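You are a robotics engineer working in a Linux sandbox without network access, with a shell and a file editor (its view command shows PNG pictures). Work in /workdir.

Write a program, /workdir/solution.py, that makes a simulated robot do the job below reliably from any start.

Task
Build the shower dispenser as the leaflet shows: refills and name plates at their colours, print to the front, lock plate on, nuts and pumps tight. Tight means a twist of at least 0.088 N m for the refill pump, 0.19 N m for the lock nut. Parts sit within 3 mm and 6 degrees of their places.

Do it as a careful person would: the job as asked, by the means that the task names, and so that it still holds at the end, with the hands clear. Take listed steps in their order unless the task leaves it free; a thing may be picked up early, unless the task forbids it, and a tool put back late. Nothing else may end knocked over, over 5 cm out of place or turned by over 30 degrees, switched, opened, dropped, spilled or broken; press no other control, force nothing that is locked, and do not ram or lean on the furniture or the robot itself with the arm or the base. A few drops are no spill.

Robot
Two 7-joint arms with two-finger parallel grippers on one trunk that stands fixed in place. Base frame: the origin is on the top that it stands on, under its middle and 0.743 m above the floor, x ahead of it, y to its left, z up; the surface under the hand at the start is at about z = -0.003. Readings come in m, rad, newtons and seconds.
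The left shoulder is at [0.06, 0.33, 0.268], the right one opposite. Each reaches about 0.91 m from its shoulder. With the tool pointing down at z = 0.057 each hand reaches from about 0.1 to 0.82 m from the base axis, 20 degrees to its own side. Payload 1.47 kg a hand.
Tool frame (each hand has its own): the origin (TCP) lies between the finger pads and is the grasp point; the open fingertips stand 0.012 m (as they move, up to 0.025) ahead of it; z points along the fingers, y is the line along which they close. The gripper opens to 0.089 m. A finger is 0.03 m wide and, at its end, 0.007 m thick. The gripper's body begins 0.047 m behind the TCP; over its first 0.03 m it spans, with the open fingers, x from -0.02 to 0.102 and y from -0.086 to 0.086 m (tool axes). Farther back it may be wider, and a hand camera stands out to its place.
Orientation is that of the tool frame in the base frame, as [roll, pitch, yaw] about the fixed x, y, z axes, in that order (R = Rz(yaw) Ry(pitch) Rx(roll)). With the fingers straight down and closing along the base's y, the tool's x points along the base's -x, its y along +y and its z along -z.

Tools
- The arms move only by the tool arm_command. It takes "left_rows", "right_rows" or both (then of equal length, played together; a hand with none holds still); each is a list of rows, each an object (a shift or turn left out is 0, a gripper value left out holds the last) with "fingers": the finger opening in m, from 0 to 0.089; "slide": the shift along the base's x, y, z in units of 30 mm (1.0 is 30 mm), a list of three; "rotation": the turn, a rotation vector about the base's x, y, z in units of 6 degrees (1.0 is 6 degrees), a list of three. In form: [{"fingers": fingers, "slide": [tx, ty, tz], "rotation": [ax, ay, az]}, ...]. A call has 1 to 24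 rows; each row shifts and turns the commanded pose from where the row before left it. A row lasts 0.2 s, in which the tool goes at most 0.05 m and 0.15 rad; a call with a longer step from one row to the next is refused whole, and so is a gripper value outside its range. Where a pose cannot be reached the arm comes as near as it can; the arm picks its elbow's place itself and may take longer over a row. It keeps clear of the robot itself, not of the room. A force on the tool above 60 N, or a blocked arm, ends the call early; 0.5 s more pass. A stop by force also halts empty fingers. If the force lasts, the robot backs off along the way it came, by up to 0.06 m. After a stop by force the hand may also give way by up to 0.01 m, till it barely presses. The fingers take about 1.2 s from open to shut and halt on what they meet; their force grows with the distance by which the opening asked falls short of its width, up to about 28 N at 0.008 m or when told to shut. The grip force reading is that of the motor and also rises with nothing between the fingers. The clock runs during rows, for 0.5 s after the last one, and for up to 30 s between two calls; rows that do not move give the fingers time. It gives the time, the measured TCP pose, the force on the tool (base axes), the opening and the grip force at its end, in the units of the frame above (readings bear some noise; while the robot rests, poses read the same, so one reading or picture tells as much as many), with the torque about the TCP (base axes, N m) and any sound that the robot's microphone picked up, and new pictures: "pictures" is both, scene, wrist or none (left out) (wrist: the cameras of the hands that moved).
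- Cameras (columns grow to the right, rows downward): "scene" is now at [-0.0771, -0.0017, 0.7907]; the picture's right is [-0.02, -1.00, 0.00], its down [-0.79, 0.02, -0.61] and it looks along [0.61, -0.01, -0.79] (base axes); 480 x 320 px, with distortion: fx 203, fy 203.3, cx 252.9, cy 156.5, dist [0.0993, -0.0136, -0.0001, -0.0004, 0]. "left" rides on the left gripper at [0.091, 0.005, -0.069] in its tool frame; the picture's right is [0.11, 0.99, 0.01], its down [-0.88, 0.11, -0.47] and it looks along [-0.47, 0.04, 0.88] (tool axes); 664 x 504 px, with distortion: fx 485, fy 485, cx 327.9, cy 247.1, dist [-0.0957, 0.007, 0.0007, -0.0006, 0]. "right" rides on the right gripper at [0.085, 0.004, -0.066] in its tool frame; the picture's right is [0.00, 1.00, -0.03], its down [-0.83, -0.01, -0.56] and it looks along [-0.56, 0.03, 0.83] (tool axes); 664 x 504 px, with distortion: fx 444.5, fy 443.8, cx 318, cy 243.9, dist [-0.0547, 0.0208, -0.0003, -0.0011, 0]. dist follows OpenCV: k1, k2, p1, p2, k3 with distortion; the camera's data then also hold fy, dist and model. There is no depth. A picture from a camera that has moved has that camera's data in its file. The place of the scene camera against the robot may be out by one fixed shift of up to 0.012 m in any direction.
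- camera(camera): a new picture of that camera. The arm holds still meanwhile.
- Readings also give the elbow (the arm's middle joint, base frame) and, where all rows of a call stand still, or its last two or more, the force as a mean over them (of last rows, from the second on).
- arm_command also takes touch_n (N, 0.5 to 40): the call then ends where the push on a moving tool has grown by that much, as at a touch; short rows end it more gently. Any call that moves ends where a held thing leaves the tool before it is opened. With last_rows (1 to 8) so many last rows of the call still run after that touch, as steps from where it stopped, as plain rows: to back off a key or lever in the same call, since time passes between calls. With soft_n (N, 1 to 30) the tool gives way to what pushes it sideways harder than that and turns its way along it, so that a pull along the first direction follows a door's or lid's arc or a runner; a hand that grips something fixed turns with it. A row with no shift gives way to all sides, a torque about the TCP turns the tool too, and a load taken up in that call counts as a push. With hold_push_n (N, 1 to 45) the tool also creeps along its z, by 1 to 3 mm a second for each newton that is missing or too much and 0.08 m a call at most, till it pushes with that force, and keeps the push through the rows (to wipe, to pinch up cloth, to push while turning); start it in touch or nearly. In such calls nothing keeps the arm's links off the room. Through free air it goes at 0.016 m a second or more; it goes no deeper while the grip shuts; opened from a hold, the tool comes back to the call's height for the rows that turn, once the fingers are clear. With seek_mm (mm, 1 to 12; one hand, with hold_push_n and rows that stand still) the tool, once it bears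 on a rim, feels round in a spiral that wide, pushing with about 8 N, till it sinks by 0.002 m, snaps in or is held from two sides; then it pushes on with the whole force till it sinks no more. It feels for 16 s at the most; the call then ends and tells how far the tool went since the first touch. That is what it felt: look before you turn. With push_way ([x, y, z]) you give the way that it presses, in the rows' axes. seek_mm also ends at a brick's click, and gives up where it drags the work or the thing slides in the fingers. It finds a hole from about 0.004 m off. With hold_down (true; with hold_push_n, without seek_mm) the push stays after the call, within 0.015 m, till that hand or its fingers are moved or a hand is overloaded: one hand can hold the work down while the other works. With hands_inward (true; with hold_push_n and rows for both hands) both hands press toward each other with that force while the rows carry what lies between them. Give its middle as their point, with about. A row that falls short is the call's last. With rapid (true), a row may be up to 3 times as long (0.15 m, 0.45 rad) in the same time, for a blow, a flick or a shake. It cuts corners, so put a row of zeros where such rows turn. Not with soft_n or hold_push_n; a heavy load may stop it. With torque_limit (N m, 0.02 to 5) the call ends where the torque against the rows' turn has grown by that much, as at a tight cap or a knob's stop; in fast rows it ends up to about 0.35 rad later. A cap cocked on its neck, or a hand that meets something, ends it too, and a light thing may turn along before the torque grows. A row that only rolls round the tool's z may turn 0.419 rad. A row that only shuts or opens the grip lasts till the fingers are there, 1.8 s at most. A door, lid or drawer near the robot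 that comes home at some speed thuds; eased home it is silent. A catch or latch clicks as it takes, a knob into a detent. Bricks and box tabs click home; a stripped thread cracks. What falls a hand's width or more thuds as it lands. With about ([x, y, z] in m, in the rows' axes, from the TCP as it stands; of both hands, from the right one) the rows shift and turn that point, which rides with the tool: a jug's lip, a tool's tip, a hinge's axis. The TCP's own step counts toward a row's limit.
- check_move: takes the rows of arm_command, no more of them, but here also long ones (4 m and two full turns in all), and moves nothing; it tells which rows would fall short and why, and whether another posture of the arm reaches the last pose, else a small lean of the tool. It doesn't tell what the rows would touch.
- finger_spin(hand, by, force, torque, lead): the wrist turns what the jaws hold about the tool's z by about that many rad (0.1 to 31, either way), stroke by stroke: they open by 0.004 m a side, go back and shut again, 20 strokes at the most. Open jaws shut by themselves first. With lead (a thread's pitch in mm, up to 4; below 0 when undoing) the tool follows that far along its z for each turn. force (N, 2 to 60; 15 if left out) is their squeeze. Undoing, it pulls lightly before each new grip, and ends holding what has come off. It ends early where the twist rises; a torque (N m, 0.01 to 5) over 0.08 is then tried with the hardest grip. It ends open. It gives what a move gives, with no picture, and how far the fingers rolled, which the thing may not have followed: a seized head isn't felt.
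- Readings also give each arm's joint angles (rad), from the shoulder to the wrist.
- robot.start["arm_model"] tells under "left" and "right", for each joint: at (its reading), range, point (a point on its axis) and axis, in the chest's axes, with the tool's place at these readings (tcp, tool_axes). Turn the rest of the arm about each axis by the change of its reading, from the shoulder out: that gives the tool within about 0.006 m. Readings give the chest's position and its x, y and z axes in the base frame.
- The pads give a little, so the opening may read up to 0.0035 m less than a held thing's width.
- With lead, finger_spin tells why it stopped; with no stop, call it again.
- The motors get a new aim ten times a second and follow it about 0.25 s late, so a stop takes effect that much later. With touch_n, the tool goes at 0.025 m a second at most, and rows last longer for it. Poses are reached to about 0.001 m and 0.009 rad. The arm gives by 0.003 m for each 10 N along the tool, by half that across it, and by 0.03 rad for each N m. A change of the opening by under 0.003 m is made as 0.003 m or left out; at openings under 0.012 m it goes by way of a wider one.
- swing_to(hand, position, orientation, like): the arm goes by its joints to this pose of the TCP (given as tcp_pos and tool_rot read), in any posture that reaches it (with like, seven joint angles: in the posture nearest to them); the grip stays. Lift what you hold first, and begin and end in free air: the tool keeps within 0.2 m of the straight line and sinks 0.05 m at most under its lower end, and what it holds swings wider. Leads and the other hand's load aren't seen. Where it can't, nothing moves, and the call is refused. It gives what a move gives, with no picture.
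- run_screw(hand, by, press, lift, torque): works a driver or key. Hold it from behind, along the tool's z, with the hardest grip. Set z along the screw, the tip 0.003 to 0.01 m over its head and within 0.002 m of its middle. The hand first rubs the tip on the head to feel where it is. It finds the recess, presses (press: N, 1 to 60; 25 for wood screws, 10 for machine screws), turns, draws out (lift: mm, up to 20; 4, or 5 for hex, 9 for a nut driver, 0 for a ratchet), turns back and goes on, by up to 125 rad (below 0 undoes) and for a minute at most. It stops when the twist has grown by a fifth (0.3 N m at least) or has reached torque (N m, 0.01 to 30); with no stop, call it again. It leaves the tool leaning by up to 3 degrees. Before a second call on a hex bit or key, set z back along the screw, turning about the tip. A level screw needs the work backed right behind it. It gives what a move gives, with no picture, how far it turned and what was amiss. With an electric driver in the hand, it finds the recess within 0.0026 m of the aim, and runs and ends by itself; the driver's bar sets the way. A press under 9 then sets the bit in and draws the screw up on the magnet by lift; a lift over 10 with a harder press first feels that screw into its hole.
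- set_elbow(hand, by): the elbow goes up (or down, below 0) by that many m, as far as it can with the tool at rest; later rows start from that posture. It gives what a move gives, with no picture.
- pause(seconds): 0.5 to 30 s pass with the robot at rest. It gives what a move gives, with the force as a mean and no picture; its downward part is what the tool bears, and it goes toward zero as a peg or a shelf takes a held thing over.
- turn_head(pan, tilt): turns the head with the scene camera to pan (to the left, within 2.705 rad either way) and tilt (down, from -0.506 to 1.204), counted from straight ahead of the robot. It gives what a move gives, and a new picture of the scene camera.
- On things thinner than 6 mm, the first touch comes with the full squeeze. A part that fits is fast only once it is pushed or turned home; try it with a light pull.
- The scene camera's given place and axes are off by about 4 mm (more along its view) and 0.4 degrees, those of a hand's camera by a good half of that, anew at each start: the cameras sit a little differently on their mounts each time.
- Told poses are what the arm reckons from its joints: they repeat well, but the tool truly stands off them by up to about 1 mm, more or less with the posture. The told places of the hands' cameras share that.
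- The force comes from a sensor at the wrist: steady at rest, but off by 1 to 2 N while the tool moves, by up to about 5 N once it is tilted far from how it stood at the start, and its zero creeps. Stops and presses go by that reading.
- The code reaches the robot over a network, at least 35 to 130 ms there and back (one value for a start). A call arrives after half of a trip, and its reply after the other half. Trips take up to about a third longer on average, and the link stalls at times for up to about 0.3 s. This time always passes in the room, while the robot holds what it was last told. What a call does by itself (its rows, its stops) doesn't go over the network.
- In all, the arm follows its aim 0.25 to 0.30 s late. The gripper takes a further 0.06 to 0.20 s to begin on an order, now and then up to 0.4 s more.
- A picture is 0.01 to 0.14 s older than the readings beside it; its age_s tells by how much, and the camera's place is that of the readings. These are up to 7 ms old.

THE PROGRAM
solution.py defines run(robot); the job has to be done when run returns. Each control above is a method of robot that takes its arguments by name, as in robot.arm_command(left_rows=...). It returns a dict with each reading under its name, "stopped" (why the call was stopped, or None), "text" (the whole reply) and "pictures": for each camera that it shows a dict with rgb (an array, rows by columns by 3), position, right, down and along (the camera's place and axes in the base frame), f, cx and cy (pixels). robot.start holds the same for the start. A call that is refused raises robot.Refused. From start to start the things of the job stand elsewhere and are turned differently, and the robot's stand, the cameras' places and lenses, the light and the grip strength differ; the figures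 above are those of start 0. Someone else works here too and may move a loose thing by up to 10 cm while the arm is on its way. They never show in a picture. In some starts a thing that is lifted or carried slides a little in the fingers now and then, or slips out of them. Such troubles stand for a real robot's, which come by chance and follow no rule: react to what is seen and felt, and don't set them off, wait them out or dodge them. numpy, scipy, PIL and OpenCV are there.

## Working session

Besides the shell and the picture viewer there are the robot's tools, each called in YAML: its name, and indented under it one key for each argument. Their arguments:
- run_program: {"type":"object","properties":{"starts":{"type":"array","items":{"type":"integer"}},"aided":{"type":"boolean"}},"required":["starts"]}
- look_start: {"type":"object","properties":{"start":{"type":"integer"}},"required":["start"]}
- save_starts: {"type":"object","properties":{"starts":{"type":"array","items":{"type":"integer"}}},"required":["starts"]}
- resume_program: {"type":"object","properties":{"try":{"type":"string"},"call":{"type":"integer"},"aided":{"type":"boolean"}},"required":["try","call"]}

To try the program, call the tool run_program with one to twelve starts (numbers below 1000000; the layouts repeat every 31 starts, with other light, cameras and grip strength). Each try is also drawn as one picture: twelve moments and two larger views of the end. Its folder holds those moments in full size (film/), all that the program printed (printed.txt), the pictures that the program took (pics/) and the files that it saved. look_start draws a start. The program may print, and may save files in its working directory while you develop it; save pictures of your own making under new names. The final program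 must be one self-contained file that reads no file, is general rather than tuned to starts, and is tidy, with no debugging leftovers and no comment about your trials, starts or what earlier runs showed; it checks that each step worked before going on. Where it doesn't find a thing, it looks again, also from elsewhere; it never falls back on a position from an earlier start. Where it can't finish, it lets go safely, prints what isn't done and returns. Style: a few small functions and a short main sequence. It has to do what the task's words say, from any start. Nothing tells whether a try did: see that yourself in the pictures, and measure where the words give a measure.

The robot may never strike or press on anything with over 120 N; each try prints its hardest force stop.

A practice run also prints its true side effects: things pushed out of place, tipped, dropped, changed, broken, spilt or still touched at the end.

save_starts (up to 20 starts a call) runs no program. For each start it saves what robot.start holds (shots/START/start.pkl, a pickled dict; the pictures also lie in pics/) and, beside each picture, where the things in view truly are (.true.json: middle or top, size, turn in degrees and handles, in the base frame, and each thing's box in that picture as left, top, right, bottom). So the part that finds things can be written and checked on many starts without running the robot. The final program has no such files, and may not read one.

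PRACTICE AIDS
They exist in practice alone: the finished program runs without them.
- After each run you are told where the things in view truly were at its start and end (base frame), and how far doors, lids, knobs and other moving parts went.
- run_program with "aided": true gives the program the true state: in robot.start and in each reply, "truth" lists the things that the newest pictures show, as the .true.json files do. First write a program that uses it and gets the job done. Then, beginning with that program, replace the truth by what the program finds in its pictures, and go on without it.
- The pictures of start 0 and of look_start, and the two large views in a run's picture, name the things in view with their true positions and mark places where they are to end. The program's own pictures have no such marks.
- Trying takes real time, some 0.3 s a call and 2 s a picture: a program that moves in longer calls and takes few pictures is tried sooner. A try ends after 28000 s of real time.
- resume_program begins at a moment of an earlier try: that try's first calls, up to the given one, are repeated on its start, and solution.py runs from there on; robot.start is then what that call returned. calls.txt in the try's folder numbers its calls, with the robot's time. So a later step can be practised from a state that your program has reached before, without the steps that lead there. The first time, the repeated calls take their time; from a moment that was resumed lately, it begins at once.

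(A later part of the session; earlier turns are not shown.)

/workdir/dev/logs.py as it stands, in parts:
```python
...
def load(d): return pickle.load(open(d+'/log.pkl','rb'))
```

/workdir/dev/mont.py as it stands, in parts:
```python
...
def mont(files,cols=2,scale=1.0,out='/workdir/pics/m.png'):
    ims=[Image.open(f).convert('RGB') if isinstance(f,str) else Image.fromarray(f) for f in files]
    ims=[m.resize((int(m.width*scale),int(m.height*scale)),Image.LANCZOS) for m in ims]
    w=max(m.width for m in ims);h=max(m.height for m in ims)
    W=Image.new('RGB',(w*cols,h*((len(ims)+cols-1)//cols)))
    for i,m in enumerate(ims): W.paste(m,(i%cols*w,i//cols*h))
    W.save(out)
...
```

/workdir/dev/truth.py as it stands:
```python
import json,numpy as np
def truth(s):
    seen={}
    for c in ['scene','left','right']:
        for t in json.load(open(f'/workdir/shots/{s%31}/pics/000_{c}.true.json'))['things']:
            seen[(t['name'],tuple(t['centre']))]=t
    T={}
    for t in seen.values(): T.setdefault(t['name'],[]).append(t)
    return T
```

```bash
cd /workdir && ls -la . src dev && cat src/a_geometry.py
```

```text
.:
total 44
drwxr-xr-x  8 agent agent 4096 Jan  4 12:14 .
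drwxr-xr-x 22 root  root  4096 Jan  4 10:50 ..
drwxr-xr-x  2 agent agent 4096 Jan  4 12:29 dev
drwxr-xr-x  2 agent agent 4096 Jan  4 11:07 pics
drwxr-xr-x 32 agent agent 4096 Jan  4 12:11 runs
drwxr-xr-x 33 agent agent 4096 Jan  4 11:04 shots
-rw-r--r--  1 agent agent 4775 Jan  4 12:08 solution.py
drwxr-xr-x  2 agent agent 4096 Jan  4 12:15 src
drwxr-xr-x  3 agent agent 4096 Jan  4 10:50 start0
-rw-r--r--  1 agent agent  845 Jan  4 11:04 stats.py

dev:
total 108
drwxr-xr-x 2 agent agent 4096 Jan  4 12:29 .
drwxr-xr-x 8 agent agent 4096 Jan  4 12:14 ..
-rw-r--r-- 1 agent agent 1627 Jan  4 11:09 base0.py
-rw-r--r-- 1 agent agent 3160 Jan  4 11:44 base1.py
-rw-r--r-- 1 agent agent 7223 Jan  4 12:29 cal.pkl
-rw-r--r-- 1 agent agent 1465 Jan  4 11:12 cal1.py
-rw-r--r-- 1 agent agent 1043 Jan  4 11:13 cal2.py
-rw-r--r-- 1 agent agent 1832 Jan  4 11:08 cam0.py
-rw-r--r-- 1 agent agent  457 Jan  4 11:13 fix0.pkl
-rw-r--r-- 1 agent agent 2544 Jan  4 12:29 init.pkl
-rw-r--r-- 1 agent agent  969 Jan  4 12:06 kin.py
-rw-r--r-- 1 agent agent  280 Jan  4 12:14 logs.py
-rw-r--r-- 1 agent agent  560 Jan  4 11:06 mont.py
-rw-r--r-- 1 agent agent 2721 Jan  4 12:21 off.py
-rw-r--r-- 1 agent agent 4775 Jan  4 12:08 survey.py
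-rw-r--r-- 1 agent agent 1585 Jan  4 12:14 t1.py
-rw-r--r-- 1 agent agent 1296 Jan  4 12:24 t2.py
-rw-r--r-- 1 agent agent 1717 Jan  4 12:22 t3.py
-rw-r--r-- 1 agent agent 1545 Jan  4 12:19 t4.py
-rw-r--r-- 1 agent agent  419 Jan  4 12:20 t5.py
-rw-r--r-- 1 agent agent  465 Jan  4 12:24 t6.py
-rw-r--r-- 1 agent agent  787 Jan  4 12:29 t7.py
-rw-r--r-- 1 agent agent  320 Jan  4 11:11 truth.py
-rw-r--r-- 1 agent agent 7233 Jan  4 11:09 vis0.py

src:
total 32
drwxr-xr-x 2 agent agent  4096 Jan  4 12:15 .
drwxr-xr-x 8 agent agent  4096 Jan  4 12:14 ..
-rw-r--r-- 1 agent agent  4453 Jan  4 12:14 a_geometry.py
-rw-r--r-- 1 agent agent  1607 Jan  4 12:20 b_parts.py
-rw-r--r-- 1 agent agent 11103 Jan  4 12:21 c_vision.py
"""Builds the shower dispenser: refills, name plates, lock plate, nuts, pumps.

Lengths are in mm and poses are 4x4 matrices in the base frame. A part's own
frame has z up and its front towards -y.
"""
from collections import namedtuple
from dataclasses import dataclass
from itertools import permutations, product

import cv2
import numpy as np
from numpy import pi
from numpy.linalg import inv, norm
from scipy.spatial.transform import Rotation

# ---------------------------------------------------------------- geometry

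UP = np.array([0.0, 0.0, 1.0])

# An upright prism: middle, half sizes, height range, corner radius, rim radius.
Solid = namedtuple('Solid', 'x y hx hy z0 z1 r fillet hole', defaults=(0, 0, False))


def rod(x, r, z0, z1, fillet=0, hole=False):
    return Solid(x, 0, r, r, z0, z1, r, fillet, hole)


def frame(x=0, y=0, z=0, rx=0, ry=0, rz=0):
    pose = np.eye(4)
    pose[:3, :3] = cv2.Rodrigues(np.array([rx, ry, rz], float))[0]
    pose[:3, 3] = x, y, z
    return pose


def apply(pose, points):
    return np.asarray(points) @ pose[:3, :3].T + pose[:3, 3]


def unit(v):
    return v / np.maximum(norm(v, axis=-1, keepdims=True), 1e-12)


def wrap(angle):
    return (angle + pi) % (2 * pi) - pi


def heading(v):
    return np.arctan2(v[1], v[0])


def turn_between(a, b):
    return Rotation.from_matrix(b[:3, :3] @ a[:3, :3].T).as_rotvec()


def solid_distance(s, points):
    a = np.abs(points[..., 0] - s.x) - (s.hx - s.r)
    b = np.abs(points[..., 1] - s.y) - (s.hy - s.r)
    side = np.hypot(np.maximum(a, 0), np.maximum(b, 0)) + np.minimum(np.maximum(a, b), 0) - s.r
    end = np.maximum(s.z0 - points[..., 2], points[..., 2] - s.z1)
    return np.hypot(np.maximum(side, 0), np.maximum(end, 0)) + np.minimum(np.maximum(side, end), 0)


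def hidden(shape, points, eye):
    """Which of the points the shape hides from the eye."""
    result = np.zeros(len(points), bool)
    rays = eye - points + 1e-6
    for s in shape:
        if not s.hole:
            box = np.array([[s.x - s.hx, s.y - s.hy, s.z0], [s.x + s.hx, s.y + s.hy, s.z1]])
            cuts = (box[:, None] - points) / rays
            enter, leave = np.maximum(cuts.min(0).max(1), 0), np.minimum(cuts.max(0).min(1), 1)
            k = np.flatnonzero(enter < leave)
            inside = points[k] + rays[k] * np.linspace(enter[k], leave[k], 7)[1:-1, :, None]
            result[k] |= (solid_distance(s, inside) < -0.2 - 0.45 * s.fillet).any(0)
    return result


CORNERS = np.array([[1, 1, 0], [-1, 1, 0], [-1, -1, 0], [1, -1, 0]])


def spread(length, gap):
    count = int(np.ceil(length / gap))
    return (np.arange(count) + 0.5) / max(count, 1)


def rim_edges(s, eye, gap):
    """Points and tangents of a solid's upper and lower rim as the eye sees them."""
    corners = CORNERS * [s.hx - s.r, s.hy - s.r, 0] + [s.x, s.y, 0]
    ring = []
    for q, (a, b) in enumerate(zip(corners, np.roll(corners, -1, 0))):
        ring += [(a, q + t) for t in spread(s.r * 2, gap)]
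        ring += [(a + (b - a) * t, q + 1) for t in spread(norm(b - a), gap)]
    core, quarter = map(np.array, zip(*ring))
    out = np.stack([np.cos(quarter * pi / 2), np.sin(quarter * pi / 2), 0 * quarter], 1)
    along = np.cross(UP, out)
    for z, up in ((s.z1, 1), (s.z0, -1))[:1 if s.hole else 2]:
        points = core + out * (s.r - s.fillet) + UP * (z - up * s.fillet)
        normal = unit(np.cross(along, points - eye))
        normal *= np.sign(np.sum(normal * (out + up * UP), 1))[:, None]
        keep = (s.fillet < 1.5) | (normal[:, 2] * up > -0.1) & (np.sum(normal * out, 1) > -0.1)
        yield (points + normal * s.fillet)[keep], along[keep]


def side_edges(s, eye, gap):
    """Points and tangents of a solid's upright edges as the eye sees them."""
    height = s.z1 - s.z0 - 2 * s.fillet
    line = np.outer(s.z0 + s.fillet + height * spread(height, gap), UP)
    for corner in CORNERS:
        core = corner * [s.hx - s.r, s.hy - s.r, 0] + [s.x, s.y, 0]
        side = unit(np.cross(UP, core - eye))
        side *= np.sign(side @ corner)
        if not s.hole and (s.r < 1.5 or (side * corner >= 0).all()):
            yield line + core + side * s.r, 0 * line + UP


def outline(shape, eye, gap, edges=(rim_edges, side_edges)):
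    pieces = [piece for s in shape for kind in edges for piece in kind(s, eye, gap)]
    points, tangents = map(np.vstack, zip(*pieces))
    seen = ~hidden(shape, points, eye)
    return points[seen], tangents[seen]
```

```bash
cd /workdir && cat src/b_parts.py src/c_vision.py
```

```text
# ---------------------------------------------------------------- the parts, at nominal size

BAYS, POSTS = (-56, 0, 56), (-97.4, 97.4)
DECK, SLOT_Y, SLOT_TOP, POCKET_TOP, POST_TOP, STUD_TOP = 13, -53.2, 24.8, 32.8, 112.1, 133
SHAPES = {
    'stand': [Solid(0, -13.9, 110.8, 53.9, 3.3, DECK, 2, 2)]
    + [Solid(x, 0, 26.3, 26.3, DECK, POCKET_TOP) for x in BAYS]
    + [Solid(x, 0, 23.4, 23.4, DECK, POCKET_TOP, hole=True) for x in BAYS]
    + [Solid(x, SLOT_Y, 25.15, 6, DECK, SLOT_TOP) for x in BAYS]
    + [Solid(x, SLOT_Y, 22.15, 2.95, DECK, SLOT_TOP, hole=True) for x in BAYS]
    + [rod(x, 6.73, DECK, POST_TOP) for x in POSTS]
    + [rod(x, 3.95, POST_TOP, STUD_TOP, 1) for x in POSTS],
    'refill': [Solid(0, 0, 22.35, 22.35, 0, 98.5, 4, 4), rod(0, 11.75, 98.5, 117.2, 1),
               rod(0, 7.6, 50, 117.2, hole=True)],
    'name plate': [Solid(0, 0, 21.4, 2.35, 0, 31.1, 0.8, 0.8)],
    'lock plate': [Solid(0, 0, 110, 19.5, 0, 5)]
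    + [rod(x, 13.3, 0, 5, hole=True) for x in BAYS]
    + [rod(x, 4.8, 0, 5, hole=True) for x in POSTS],
    'nut': [rod(0, 13, 0, 14, 1), rod(0, 4.5, 0, 14, hole=True)],
    'pump': [rod(0, 15.2, 0, 16.4, 1), rod(0, 10.6, 29.3, 39.7, 1), rod(0, 4, 16.4, 29.3),
             rod(0, 2.5, -50, 0), Solid(0, -13, 2.5, 9, 32.8, 37.8, 2.4, 2.4)],
    'holder': [rod(0, 10.75, 0, 64), rod(0, 5.5, 0, 64, hole=True)],
    'leaflet': [Solid(0, 146, 210, 146, 0, 3)],
}
# Hue, its tolerance, and the least saturation.
COLOURS = {'orange': (24, 13, 0.45), 'purple': (276, 35, 0.22), 'teal': (179, 24, 0.28), 'brass': (40, 13, 0.4)}
TAGS = ('orange', 'purple', 'teal')


@dataclass(eq=False)
class Thing:
    kind: str
    pose: np.ndarray
    size: float = 1.0
    colour: str = None

    @property
    def shape(self):
        return [Solid(*np.multiply(s[:8], self.size), s.hole) for s in SHAPES[self.kind]]

    @property
    def place(self):
        return self.pose[:3, 3]

    def at(self, pose):
        return Thing(self.kind, pose, self.size, self.colour)

    def point(self, *points):
        """Points given in the part's nominal measures, in the base frame."""
        return apply(self.pose, np.multiply(points, self.size))

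    def core(self):
        """Some points well inside its main body."""
        s = SHAPES[self.kind][0]
        return self.point(*(np.vstack([CORNERS, CORNERS * [0, 1, 0]]) * [0.55 * s.hx, 0.55 * s.hy, 0] + [s.x, s.y, (s.z0 + s.z1) / 2]))

    def distance(self, points):
        points = apply(inv(self.pose), points)
        return np.min([solid_distance(s, points) for s in self.shape if not s.hole], 0)


def fingertip(width):
    return np.sqrt(55 ** 2 - (width / 2 - 9) ** 2) - 30


def sample(image, pixels):
    grid = pixels.astype(np.float32).reshape(len(pixels), -1, 2)
    return cv2.remap(image, grid, None, cv2.INTER_LINEAR).reshape(pixels.shape[:-1] + image.shape[2:])


def edge_direction(image):
    """The edges of a picture as complex numbers with twice their angle (from its rows' axis to its columns')."""
    flat = np.sqrt(image + 20)
    twice = -np.sum((cv2.Sobel(flat, -1, 0, 1) + 1j * cv2.Sobel(flat, -1, 1, 0)) ** 2, 2)
    real, imag, power = (cv2.GaussianBlur(m, (0, 0), 0.8) for m in (twice.real, twice.imag, np.abs(twice)))
    return (real + 1j * imag) / (power + 12)


class View:
    """One picture of a hand camera."""

    def __init__(self, picture, arm):
        self.lens, self.arm = picture, arm
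        self.tool, width = arm.pose, arm.width
        axes = np.transpose([picture['right'], picture['down'], picture['along']])
        self.told = frame(*np.multiply(picture['position'], 1000), *Rotation.from_matrix(axes).as_rotvec())
        self.tone = cv2.GaussianBlur(picture['rgb'].astype(np.float32), (0, 0), 0.8)
        self.edges = edge_direction(self.tone)
        self.grain = np.median(norm(np.diff(np.sqrt(cv2.blur(self.tone, (1, 5)) + 20), axis=1), axis=2)) + 0.01
        self.clear = np.pad(np.ones(np.subtract(self.tone.shape[:2], 10), np.float32), 5)
        for side in (-1, 1):
            for x, out, back in ((16, 8, -1.5), (9, 14, 8)):
                box = product((-x, x), side * (width / 2 + np.array([-0.3, out])), fingertip(width) - np.array([back, 60]))
                cv2.fillConvexPoly(self.clear, cv2.convexHull(self.pixels(apply(self.tool, list(box))).astype(np.int32)), 0)

    @property
    def pose(self):
        return self.told @ self.arm.mount_error

    def project(self, points):
        """Pixels of points given in the camera's axes."""
        x, y = np.moveaxis(np.clip(points[..., :2] / np.maximum(points[..., 2:], 1), -1.3, 1.3), -1, 0)
        k1, k2, p1, p2, k3 = self.lens['dist']
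        r = x * x + y * y
        gain = 1 + r * (k1 + r * (k2 + r * k3))
        u = x * gain + 2 * p1 * x * y + p2 * (r + 2 * x * x)
        v = y * gain + p1 * (r + 2 * y * y) + 2 * p2 * x * y
        return np.stack([self.lens['f'] * u + self.lens['cx'], self.lens['fy'] * v + self.lens['cy']], -1)

    def pixels(self, points):
        return self.project(apply(inv(self.pose), points))

    def sees(self, points, others=()):
        if not len(points):
            return np.zeros(0, bool)
        seen = sample(self.clear, self.pixels(points)) > 0.9
        for other in others:
            back = inv(other.pose)
            seen &= ~hidden(other.shape, apply(back, points), apply(back, self.pose[:3, 3]))
        return seen

    def colours(self, points):
        return sample(self.tone, self.pixels(points))

    def likeness(self, points, colour):
        """How much (0 to 1) the picture has that colour at the points."""
        hue, tolerance, saturation = COLOURS[colour]
        rgb = (self.colours(points) / self.arm.grey).astype(np.float32)
        hsv = cv2.cvtColor(rgb.reshape(-1, 1, 3), cv2.COLOR_RGB2HSV).reshape(rgb.shape)
        return np.clip(2.5 - 2.5 * np.abs(hsv[..., 0] - hue) / tolerance, 0, 1) * np.clip(3 * hsv[..., 1] / saturation - 2, 0, 1)

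    def best_shift(self, pixels, normals, reach):
        """The shift that lays an outline best on the picture's edges."""
        edges, span = np.pad(self.edges, reach), 2 * reach + 1
        score = sum((edges[v:v + span, u:u + span] * complex(*normal) ** 2).real
                    for (u, v), normal in zip(np.round(pixels).astype(int), normals))
        shifts = np.mgrid[-reach:reach + 1, -reach:reach + 1][::-1]
        score *= 1 - 0.1 * np.sum(shifts ** 2, 0) / (reach ** 2 + 1)
        return shifts.reshape(2, -1)[:, score.argmax()]

    def nearest_edges(self, pixels, normals, reach):
        """Distance along each normal to the likeliest edge, and its strength (0 to 1)."""
        steps = np.arange(-reach - 1, reach + 1.01, 0.5)
        lines = pixels[:, None] + normals[:, None] * steps[:, None]
        along = (normals[:, ::-1] * [1, -1])[:, None]
        profile = np.sqrt(sum(sample(self.tone, lines + k * along) for k in (-2, -1, 0, 1, 2)) / 5 + 20)
        slope = norm(profile[:, 2:] - profile[:, :-2], axis=2)
        before, here, after = slope[:, :-2], slope[:, 1:-1], slope[:, 2:]
        score = ((here > before) & (here >= after)) * np.sqrt(here) * np.exp(-(steps[2:-2] / reach) ** 2)
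        offset = steps[2:-2] + 0.25 * (after - before) / np.maximum(2 * here - before - after, 1e-6)
        best = np.arange(len(score)), score.argmax(1)
        strength = (score[best] > 0) * np.clip(here[best] / self.grain / 3 - 0.7, 0, 1)
        return np.where(strength > 0, offset[best], 0), strength


def fit_edges(thing, views, others, in_camera, sigma, slack):
    """Fits the parameters x of in_camera(x, view), the thing's pose in each camera, to the pictures' edges.

    The thing may be up to slack mm from where x = 0 puts it.
    Returns x and the share of the thing's outline that lies on an edge."""
    x, share = np.zeros(len(sigma)), 0
    for leeway, reach in ((1, 6), (1, 5), (0.5, 4), (0.3, 3), (0, 3), (0, 2), (0, 2)):
        misses, slopes, strengths = [], [], []
        for view in views:
            pose = in_camera(x * sigma, view)
            mm = norm(pose[:3, 3]) / view.lens['f']
            points, tangents = outline(thing.shape, inv(pose)[:3, 3], 4 * mm)
            seen = view.sees(apply(view.pose @ pose, points), others)
            if seen.any():
                points, tangents = points[seen], tangents[seen]
                pixels = view.project(apply(pose, points))
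                normals = unit(view.project(apply(pose, points + tangents / 10)) - pixels)[:, ::-1] * [1, -1]
                shift = view.best_shift(pixels, normals, int(leeway * slack / mm))
                miss, strength = view.nearest_edges(pixels + shift, normals, reach)
                nudged = [view.project(apply(in_camera((x + dx) * sigma, view), points)) for dx in np.eye(len(x)) / 100]
                slopes.append(100 * np.sum((nudged - pixels) * normals, 2).T)
                misses.append(miss + normals @ shift)
                strengths.append(strength)
        if not misses:
            return x * sigma, 0
        miss, slope, strength = map(np.concatenate, (misses, slopes, strengths))
        step = 0 * x
        for tolerance in reach * np.array([4, 1, 0.6, 0.4, 0.4, 0.4]):
            weight = 0.3 * strength / (1 + ((miss - slope @ step) / tolerance) ** 2) ** 2
            step = np.linalg.solve(slope.T @ (slope * weight[:, None]) + np.eye(len(x)), slope.T @ (weight * miss) - x)
        x = x + step
        share = np.sum(strength * (np.abs(miss - slope @ step) < 1.2)) / (len(miss) + 8)
    return x * sigma, share


def refine(thing, views, others=(), sigma=(3, 3, 1, 0, 0, 0.05), slack=5):
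    """The thing where the pictures show it, and how well it fits there."""
    middle = frame(*thing.pose[:3, 3])

    def moved(x):
        return middle @ frame(*x) @ inv(middle) @ thing.pose

    x, share = fit_edges(thing, views, others, lambda x, view: inv(view.pose) @ moved(x), np.array(sigma), slack)
    return thing.at(moved(x)), share


def consensus(views, grid, measure):
    """The mean of measure(view, grid) over the views that see each point."""
    seen = [cv2.erode(sample(view.clear, view.pixels(grid)), None) for view in views]
    return sum(part * measure(view, grid) for view, part in zip(views, seen)) / (sum(seen) + 0.5)


def match(maps, points, weights, yaws, cell):
    """The mean of weight * map at the points, for each turn and shift of the points."""
    spots = points @ [1, 1j, 0] / cell
    margin = int(np.abs(spots).max()) + 2
    padded = {id(m): np.pad(m, margin) for m in {id(m): m for m in maps}.values()}
    rows, columns = maps[0].shape
    scores = np.zeros((len(yaws), rows, columns), np.float32)
    for score, turn in zip(scores, np.exp(1j * yaws)):
        for level, spot, weight in zip(maps, spots * turn, weights(turn)):
            i, j = margin + round(spot.real), margin + round(spot.imag)
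            score += (padded[id(level)][i:i + rows, j:j + columns] * weight.item()).real
    return scores / len(points)


def search(thing, views, low, high, cell, yaws):
    """Likely poses, best first, of a thing that rests as given, anywhere between two corners."""
    grid = np.moveaxis(np.mgrid[low[0]:high[0]:cell, low[1]:high[1]:cell, 0:1][..., 0], 0, -1)
    gap = 1.5 + max(s.hx + s.hy for s in thing.shape) / 15
    points, tangents = outline(thing.shape, apply(inv(thing.pose), [1, 2, 1e4]), gap)
    points, tangents = apply(thing.pose, points), tangents @ thing.pose[:3, :3].T @ [1, 1j, 0]
    points, tangents = points[np.abs(tangents) > 0.8], tangents[np.abs(tangents) > 0.8]
    heights = np.round(points[:, 2] / 3) * 3
    levels = {z: consensus(views, grid + UP * z, lambda view, at: edge_direction(view.colours(at)))
              for z in set(heights)}
    scores = match([levels[z] for z in heights], points, lambda turn: (tangents * turn).conj() ** 2, yaws, cell)
    if thing.colour:
        core = thing.core()
        within, above = (consensus(views, grid + UP * z, lambda view, at: view.likeness(at, thing.colour))
                         for z in (core[:, 2].mean(), heights.max() + 8))
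        scores *= match([within * (1 - above ** 2)] * len(core), core, lambda turn: np.ones(len(core)), yaws, cell)
    best, yaw = scores.max(0), yaws[scores.argmax(0)]
    while True:
        top = np.unravel_index(best.argmax(), best.shape)
        yield thing.at(frame(*grid[top], rz=yaw[top]) @ thing.pose), best[top]
        best[norm(grid - grid[top], axis=2) < 15] = -1


def tint(thing, views, others):
    """How much of the thing shows its own colour."""
    core = thing.core()
    likeness = np.concatenate([view.likeness(core, thing.colour)[view.sees(core, others)] for view in views])
    return likeness.sum() / (len(likeness) + 1)
```

```bash
cd /workdir && cat dev/off.py dev/logs.py dev/t7.py dev/t3.py solution.py
```

```text
import sys,time; sys.path.insert(0,'/workdir/dev')
from truth import *; from logs import *; from mont import mont
from types import SimpleNamespace as NS
for f in ('a_geometry','b_parts','c_vision'): exec(open(f'/workdir/src/{f}.py').read())
np.set_printoptions(precision=2,suppress=True,linewidth=200)
def views_of(d):
    arms={h:NS(mount_error=np.eye(4),grey=np.ones(3),name=h) for h in ('left','right')};V=[]
    for l,h,r in load(d):
        a=arms[h];a.pose=frame(*np.multiply(l[h+'_tcp_pos'],1000),*Rotation.from_euler('xyz',l[h+'_tool_rot']).as_rotvec());a.width=l[h+'_width']*1000
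        V.append(View(r['pictures'][h],a))
    return arms,V
def true_things(s):
    T=truth(s);sc=T['dispenser stand'][0]['size'][0]/.222;out=[]
    for n,ts in T.items():
        for t in ts:
            P=frame(*np.array([*t['centre'][:2],t['foot_top_z'][0]])*1000,rz=np.radians(t.get('yaw',0))) if 'foot_top_z' in t else None
            col={'sha':'orange','con':'purple','bod':'teal'}.get(n[:3])
            if n=='dispenser stand': out.append(Thing('stand',P@frame(0,13.5*sc),sc))
            elif col: out.append(Thing('refill' if 'refill' in n else 'name plate',P,sc,col))
            elif n=='lock plate': out.append(Thing(n,P,sc))
            elif n=='lock nut': out.append(Thing('nut',P,sc))
            elif n=='refill pump': out.append(Thing('pump',P@frame(0,3.5*sc,50*sc),sc))
            elif 'leaflet' in n: out.append(Thing('leaflet',P@frame(0,-96.5,rx=np.radians(65))))
    return out
def overlay(v,things,others=(),size=400,pad=15):
    UV=[]
    for t in things:
        P,_=outline(t.shape,apply(inv(t.pose),v.pose[:3,3]),2.5);P=apply(t.pose,P);UV.append(v.pixels(P[v.sees(P,others)]))
    uv=np.vstack(UV)
    if len(uv)<3: return np.zeros((10,10,3),np.uint8)
    lo=np.maximum(uv.min(0)-pad,0).astype(int);hi=(uv.max(0)+pad).astype(int)
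    im=v.lens['rgb'][lo[1]:hi[1],lo[0]:hi[0]];z=size/max(im.shape)
    im=cv2.resize((255*(im/255)**0.75).astype(np.uint8),None,fx=z,fy=z,interpolation=cv2.INTER_CUBIC)
    for p in (uv-lo+.5)*z-.5: cv2.circle(im,tuple(np.round(p*16).astype(int)),14,(255,0,0),-1,cv2.LINE_AA,4)
    return im
def yaw_of(t): return np.degrees(heading(t.pose[:,0]))

def calibrated(s,d):
    cal=pickle.load(open('/workdir/dev/cal.pkl','rb'))
    arms,V=views_of(d);T=true_things(s)
    P,size,arms['right'].mount_error,arms['left'].mount_error=cal[s];dz=P[2,3]-T[0].pose[2,3]
    for t in T: t.pose[2,3]+=dz
    for h,W in (('right',V[3:7]),('left',V[17:21])):
        pts=apply(P,np.array([[x,-40,13] for x in (-100,-95,95,100)])*size)
        c=np.vstack([v.colours(pts)[v.sees(pts)] for v in W]);arms[h].grey=np.median(c/c.mean(1,keepdims=True),0)
    return V,T,Thing('stand',P,size)
import pickle,glob,re
def surveys():
    out={}
    for d in sorted(glob.glob('/workdir/runs/018_*')+glob.glob('/workdir/runs/019_*')):
        out[int(re.search(r'start(\d+)',d)[1])]=d
    return dict(sorted(out.items()))
def load(d): return pickle.load(open(d+'/log.pkl','rb'))
from off import *
for s,d in surveys().items():
    V,T,st0=calibrated(s,d);tr=true_things(s)[0]
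    for W in (V[:7],V[14:21]):
        st=st0;a=W[0].arm;a.mount_error=np.eye(4)
        for it in range(2):
            x,sh=fit_edges(st,W,(),lambda x,v:inv(v.pose@frame(*x[5:]))@st.pose@frame(*x[:3],rz=x[3])@np.diag([1+x[4]]*3+[1]),np.array([5,5,5,.05,.03]+[3,3,5,.005,.005,.005]),10)
            st=Thing('stand',st.pose@frame(*x[:3],rz=x[3]),st.size*(1+x[4]));a.mount_error=a.mount_error@frame(*x[5:])
        r=[refine(st,[v],sigma=(3,3,3,0,0,.03),slack=8) for v in W[1:]]
        print(s,a.name[0],'%.2f %.4f'%(sh,st.size),st.place-tr.place,'%.2f'%(yaw_of(st)-yaw_of(tr)),'off',np.round([norm(f.place-st.place) for f,_ in r],1),'yaw',np.round([yaw_of(f)-yaw_of(st) for f,_ in r],1))
from off import *
from collections import defaultdict
kinds=sys.argv[1].split(',');G=defaultdict(list);B=defaultdict(list)
for s,d in surveys().items():
    V,T,st=calibrated(s,d);z0=st.place[2];size=st.size
    for kind,col,z,sym,n in [('refill',c,4,4,1) for c in TAGS]+[('name plate',c,4,2,1) for c in TAGS]+[('lock plate',None,14.5,2,1),('nut','brass',4,99,2),('pump',None,56,1,3),('leaflet',None,0,1,1)]:
        if kind not in kinds: continue
        W=V[7:10] if col in TAGS else V[21:24] if kind!='leaflet' else V[:3]+V[14:17]
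        ny={'lock plate':120,'leaflet':120}.get(kind,36)
        proto=Thing(kind,frame(z=z0+z*size,rx=np.radians(65)*(kind=='leaflet')),size if kind!='leaflet' else 1,col)
        box=((250,-560),(780,60)) if col in TAGS else ((250,-60),(780,560)) if kind!='leaflet' else ((50,-350),(450,350))
        g=search(proto,W,*box,2 if kind!='leaflet' else 4,np.arange(0,2*pi/sym,2*pi/ny) if kind!='leaflet' else np.arange(.8,2.4,.03));got=0
        others=[u for u in T if u.kind in {'name plate':['refill'],'nut':['pump','lock plate']}.get(kind,[])]
        for i in range(n+4):
            t,sc=next(g);f,sh=refine(t,W,others,sigma=(3,3,2,0,0,.05));ti=tint(f,W,others) if col else 1
            tr=min([u for u in T if u.kind==kind and u.colour in (col,None)],key=lambda u:norm(u.place-f.place))
            e=f.place-tr.place
            if kind=='leaflet' and i<1: print(s,e,yaw_of(f)-yaw_of(tr),sc,sh)
            if norm(e)<4: G[kind].append((i-got,sc,sh,ti));got+=1
            elif ti>.4: B[kind].append((i,sc,sh,ti))
        if got<n: print('missed',s,kind,col)
for k in G: print(k,'true min',np.min(G[k],0),'max',np.max(G[k],0),'false',len(B[k]),np.max(B[k],0) if B[k] else '')
import numpy as np, pickle, cv2
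from scipy.spatial.transform import Rotation as Rot
def rz(a): return Rot.from_euler('z',a).as_matrix()
def ry(a): return Rot.from_euler('y',a).as_matrix()
def wrap(a): return (a+np.pi)%(2*np.pi)-np.pi
SH={'left':np.array([.06,.33]),'right':np.array([.06,-.33])}
def down(yaw, pitch=0.0): return rz(yaw)@ry(pitch)@np.diag([1.,-1,-1])
def bearing(h,p): return np.arctan2(p[1]-SH[h][1],p[0]-SH[h][0])
def tip(w): return np.sqrt(.055**2-(w/2-.009)**2)-.030
D=np.radians
class Bot:
    def __init__(s,robot):
        s.r=robot; s.last=robot.start
        if 'left_tcp_pos' not in s.last: s.last=robot.pause(seconds=0.5)
        s.log=[]; s.cmd={h:s.pose(h) for h in ('left','right')}
    def pose(s,h):
        return np.array(s.last[h+'_tcp_pos']), Rot.from_euler('xyz',s.last[h+'_tool_rot']).as_matrix()
    def show(s,h,tag=''):
        l=s.last;p,R=s.pose(h)
        extra=[x for x in l['text'].split('\n') if not x.startswith(('left_','right_','chest','head','clock','stopped','left joints','right joints'))]
        if 0: print(tag,h,p,'yaw %.1f'%np.degrees(np.arctan2(R[1,0],R[0,0])),'err',np.round((p-s.cmd[h][0])*1000,1),'F',l[h+'_force'],'T',l[h+'_ft_torque'],'w',l[h+'_width'],l[h+'_gripper_force'],'t',l['clock'],(l['stopped'] or '')[:100],extra)
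    def move(s,h,p,yaw=None,fingers=None,step=0.04,tag='',**kw):
        p0,R0=s.cmd[h]; p=np.array(p,float)
        y0=np.arctan2(R0[1,0],R0[0,0]); y0=bearing(h,p0)+wrap(y0-bearing(h,p0))
        y1=y0 if yaw is None else bearing(h,p)+wrap(yaw-bearing(h,p))
        n=int(max(1,np.ceil(np.linalg.norm(p-p0)/step),np.ceil(abs(y1-y0)/0.14)))
        rows=[];R=R0
        for i in range(n):
            R1=down(y0+(y1-y0)*(i+1)/n)
            row={'slide':list((p-p0)/n/0.03),'rotation':list(np.degrees(Rot.from_matrix(R1@R.T).as_rotvec())/6)};R=R1
            if fingers is not None: row['fingers']=fingers
            rows.append(row)
        s.cmd[h]=(p,R)
        for i in range(0,n,24):
            s.last=s.r.arm_command(**{h+'_rows':rows[i:i+24]},**kw)
            if s.last['stopped']: break
        s.show(h,tag)
        if s.last['stopped']:
            s.cmd[h]=s.pose(h)
            assert 'touch_n' in kw
        return s.last
    def z(s,h,z,**kw):
        p=s.cmd[h][0].copy();p[2]=z;return s.move(h,p,**kw)
    def grip(s,h,w):
        s.last=s.r.arm_command(**{h+'_rows':[{'fingers':w}]}); s.show(h,'grip')
    def pic(s,h,tag=''):
        r=s.r.camera(camera=h)
        s.log.append((s.last,h,r)); s.save()
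        for t in r.get('truth',[]):
            if tag and tag in t['name']: print('   ',t)
        return r['pictures'][h]
    def save(s): pickle.dump(s.log,open('log.pkl','wb'))
SY=D(-101.58)
def S(x,y,z): return np.array([.5096,.0211,-.003])+rz(SY)@np.array([x,y,z])/1000
def roll(b,h,ang,rate=0.4,dz=0,**kw):
    n=int(np.ceil(abs(ang)/rate)); row={'rotation':[0,0,np.degrees(ang/n)/6],'slide':[0,0,dz/n/0.03]}
    p,R=b.cmd[h]; b.cmd[h]=(p+[0,0,dz],rz(ang)@R)
    b.last=b.r.arm_command(**{h+'_rows':[row]*n},**kw); b.show(h,'roll'); print('      ',b.last[h+'_joint angles'])
    if b.last['stopped']: b.cmd[h]=b.pose(h)
    return b.last['stopped']
def run(robot):
    b=Bot(robot)
    mount={}
    for h in ('left','right'):
        c=robot.start['pictures'][h];p,R=b.pose(h)
        mount[h]=(R.T@(c['position']-p),R.T@c['along'])
    st=[t for t in robot.start['truth'] if t['name']=='dispenser stand']
    def swing(h,p,yaw):
        p=np.array(p,float);d=p[:2]-SH[h];r=np.linalg.norm(d);rm=np.sqrt(.69**2-(p[2]-.021)**2)
        p[:2]=SH[h]+d*np.clip(r,.26,rm)/r
        sg=1 if h=='left' else -1; be=bearing(h,p); q7=np.clip(wrap(yaw-be),-2.9,2.9); yaw=be+q7
        b.cmd[h]=(p,down(yaw))
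        try:
            b.last=robot.swing_to(hand=h,position=list(p),orientation=[np.pi,0,wrap(yaw)],like=[-sg*be,.2,0,1.8,0,1.,sg*q7])
            assert not b.last['stopped']
        except robot.Refused as e: print('REFUSED',e)
    def look(h,P,yaw,z):
        R=down(yaw);o,a=R@mount[h][0],R@mount[h][1]
        cam=np.array(P)+a*(z+o[2]-P[2])/a[2]
        p=cam-o
        if p[0]<0.36: p[2]=max(p[2],0.33)
        swing(h,p,yaw); r=robot.camera(camera=h); b.log.append((b.last,h,r))
        st.extend(t for t in r['truth'] if t['name']=='dispenser stand')
    for h in ('left','right'): b.z(h,0.34)
    swing('left',[.33,.5,.34],0)
    for h,sg in (('right',-1),('left',1)):
        look(h,[.33,0,0],0,.34)
        look(h,[.5,0,0],sg*D(90),.34)
        look(h,[.5,0,0],-sg*D(90),.34)
        c=st[0]['centre']
        for a in (-45,45,135,-135): look(h,c,D(st[0]['yaw']+a),.21)
        for a in (90,0,-90): look(h,[.5,sg*.27,0],D(a),.34)
        for a in (-135,-45,45,135): look(h,[.5,sg*.26,0.03],D(a),.2)
        swing(h,[.33,sg*.5,.34],0)
    b.save()
```

```bash
cd /workdir && ls runs runs/019* | head -80; cat dev/t2.py dev/kin.py dev/truth.py dev/mont.py; ls shots/0 shots/0/pics; python3 -c "
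import json
for t in json.load(open('shots/0/pics/000_scene.true.json')): print(t)
" 2>&1 | head -40
```

```text
runs:
002_start1
004_start0
005_start0
006_start0
007_start0
007_start31
008_start0
009_start0
010_start0
011_start0
012_start0
013_start0
014_start0
015_start0
016_start0
017_start0
018_start1
018_start2
019_start11
019_start13
019_start17
019_start18
019_start20
019_start21
019_start26
019_start27
019_start3
019_start4
019_start6
019_start9

runs/019_start11:
calls.txt
film
film.png
log.pkl
pics
printed.txt
solution.py

runs/019_start13:
calls.txt
film
film.png
log.pkl
pics
printed.txt
solution.py

runs/019_start17:
calls.txt
film
film.png
log.pkl
pics
printed.txt
solution.py

runs/019_start18:
calls.txt
film
film.png
log.pkl
pics
printed.txt
solution.py

runs/019_start20:
calls.txt
film
film.png
log.pkl
pics
printed.txt
solution.py

runs/019_start21:
calls.txt
film
from off import *
import os
cal={};init=pickle.load(open('init.pkl','rb')) if os.path.exists('init.pkl') else {}
for s,d in surveys().items():
    arms,V=views_of(d);T=true_things(s);tr=[t for t in T if t.kind=='stand'][0]
    if s not in init:
        st,sc=max([next(search(Thing('stand',frame(z=-4),size),V[:3],(250,-330),(780,330),3,np.arange(0,2*pi,pi/45))) for size in (.96,1.0,1.04)],key=lambda a:a[1]);init[s]=(st.pose,st.size)
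    st=Thing('stand',*init[s])
    if len(sys.argv)>1: st.size=1
    A=[arms['right'],arms['left']];out=[]
    for it in range(4):
        def in_camera(x,v):
            k=5+6*[a is v.arm for a in A].index(True)
            return inv(v.pose@frame(*x[k:k+6]))@st.pose@frame(*x[:3],rz=x[3])@np.diag([1+x[4]]*3+[1])
        x,sh=fit_edges(st,V[:7]+V[14:21],(),in_camera,np.array([5,5,5,.05,.03]+[3,3,5,.005,.005,.005]*2),10)
        st=Thing('stand',st.pose@frame(*x[:3],rz=x[3]),st.size*(1+x[4]))
        for a,k in zip(A,(5,11)): a.mount_error=a.mount_error@frame(*x[k:k+6])
        out.append('%.2f %.4f %.2f'%(sh,st.size,yaw_of(st)-yaw_of(tr)))
    print(s,out,(st.pose-tr.pose)[:3,3],round(tr.size,3))
    cal[s]=(st.pose,st.size,A[0].mount_error,A[1].mount_error)
pickle.dump(cal,open('/workdir/dev/cal.pkl','wb'));pickle.dump(init,open('init.pkl','wb'))
import numpy as np,pickle
from scipy.spatial.transform import Rotation as Rot
from scipy.optimize import least_squares
M=pickle.load(open('/workdir/shots/0/start.pkl','rb'))['arm_model']
def fk(h,q):
    m=M[h];R=np.eye(3);p=np.zeros(3)
    for a,pt,ax,x in zip(m['at'],m['point'],m['axis'],q):
        r=Rot.from_rotvec(np.array(ax)*(x-a)).as_matrix(); p=p+R@(pt-r@pt);R=R@r
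    return p+R@m['tcp']+[0,0,.2681],R@np.array(m['tool_axes']).T
def planar(h,r,z):
    def f(x):
        p,R=fk(h,[0,x[0],0,x[1],0,x[2],0]);return [p[0]-.06-r,p[2]-z,R[0,2]]
    s=least_squares(f,[0.2,1.8,1.0]);x=s.x
    return np.array([0,x[0],0,x[1],0,x[2],0]),s.cost
if __name__=='__main__':
  for a,b in (((.3,.27),(.66,.27)),((.4,.27),(.6,.27)),((.3,.35),(.7,.17)),((.25,.3),(.5,.2)),((.3,.05),(.7,.05))):
    qa,ca=planar('left',*a);qb,cb=planar('left',*b)
    print(qa.round(2),qb.round(2),round(cb,7),[fk('left',qa+(qb-qa)*t)[0][[0,2]].round(3).tolist() for t in np.linspace(0,1,5)])
import json,numpy as np
def truth(s):
    seen={}
    for c in ['scene','left','right']:
        for t in json.load(open(f'/workdir/shots/{s%31}/pics/000_{c}.true.json'))['things']:
            seen[(t['name'],tuple(t['centre']))]=t
    T={}
    for t in seen.values(): T.setdefault(t['name'],[]).append(t)
    return T
import sys
from PIL import Image
def mont(files,cols=2,scale=1.0,out='/workdir/pics/m.png'):
    ims=[Image.open(f).convert('RGB') if isinstance(f,str) else Image.fromarray(f) for f in files]
    ims=[m.resize((int(m.width*scale),int(m.height*scale)),Image.LANCZOS) for m in ims]
    w=max(m.width for m in ims);h=max(m.height for m in ims)
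    W=Image.new('RGB',(w*cols,h*((len(ims)+cols-1)//cols)))
    for i,m in enumerate(ims): W.paste(m,(i%cols*w,i//cols*h))
    W.save(out)
if __name__=='__main__': mont(sys.argv[3:],int(sys.argv[1]),float(sys.argv[2]))
shots/0:
pics
start.pkl

shots/0/pics:
000_left.json
000_left.png
000_left.true.json
000_right.json
000_right.png
000_right.true.json
000_scene.json
000_scene.png
000_scene.true.json
time_s
things
```

View /workdir/start0/pics/000_scene.png

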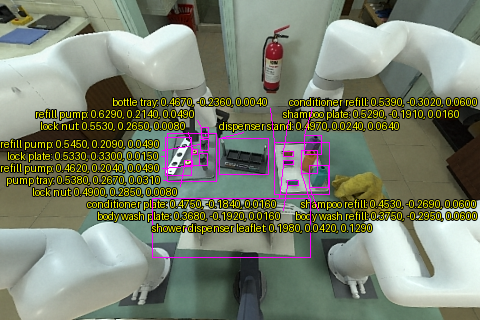

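```bash
cd /workdir && ls runs/019_start9/pics | head -70 | tr '\n' ' '; python3 - <<'E'
import sys; sys.path.insert(0,'dev')
from logs import *; from mont import mont
L=load('runs/019_start9')
mont([L[i][2]['pictures'][L[i][1]]['rgb'] for i in (0,3,10,12,24,26)],2,1.0)
E
```

```text
000_left.json 000_left.png 000_right.json 000_right.png 000_scene.json 000_scene.png 006_right.json 006_right.png 009_right.json 009_right.png 011_right.json 011_right.png 014_right.json 014_right.png 016_right.json 016_right.png 019_right.json 019_right.png 021_right.json 021_right.png 024_right.json 024_right.png 026_right.json 026_right.png 028_right.json 028_right.png 031_right.json 031_right.png 033_right.json 033_right.png 036_right.json 036_right.png 038_right.json 038_right.png 042_left.json 042_left.png 045_left.json 045_left.png 047_left.json 047_left.png 050_left.json 050_left.png 053_left.json 053_left.png 055_left.json 055_left.png 058_left.json 058_left.png 060_left.json 060_left.png 063_left.json 063_left.png 065_left.json 065_left.png 067_left.json 067_left.png 070_left.json 070_left.png 072_left.json 072_left.png 075_left.json 075_left.png 
```

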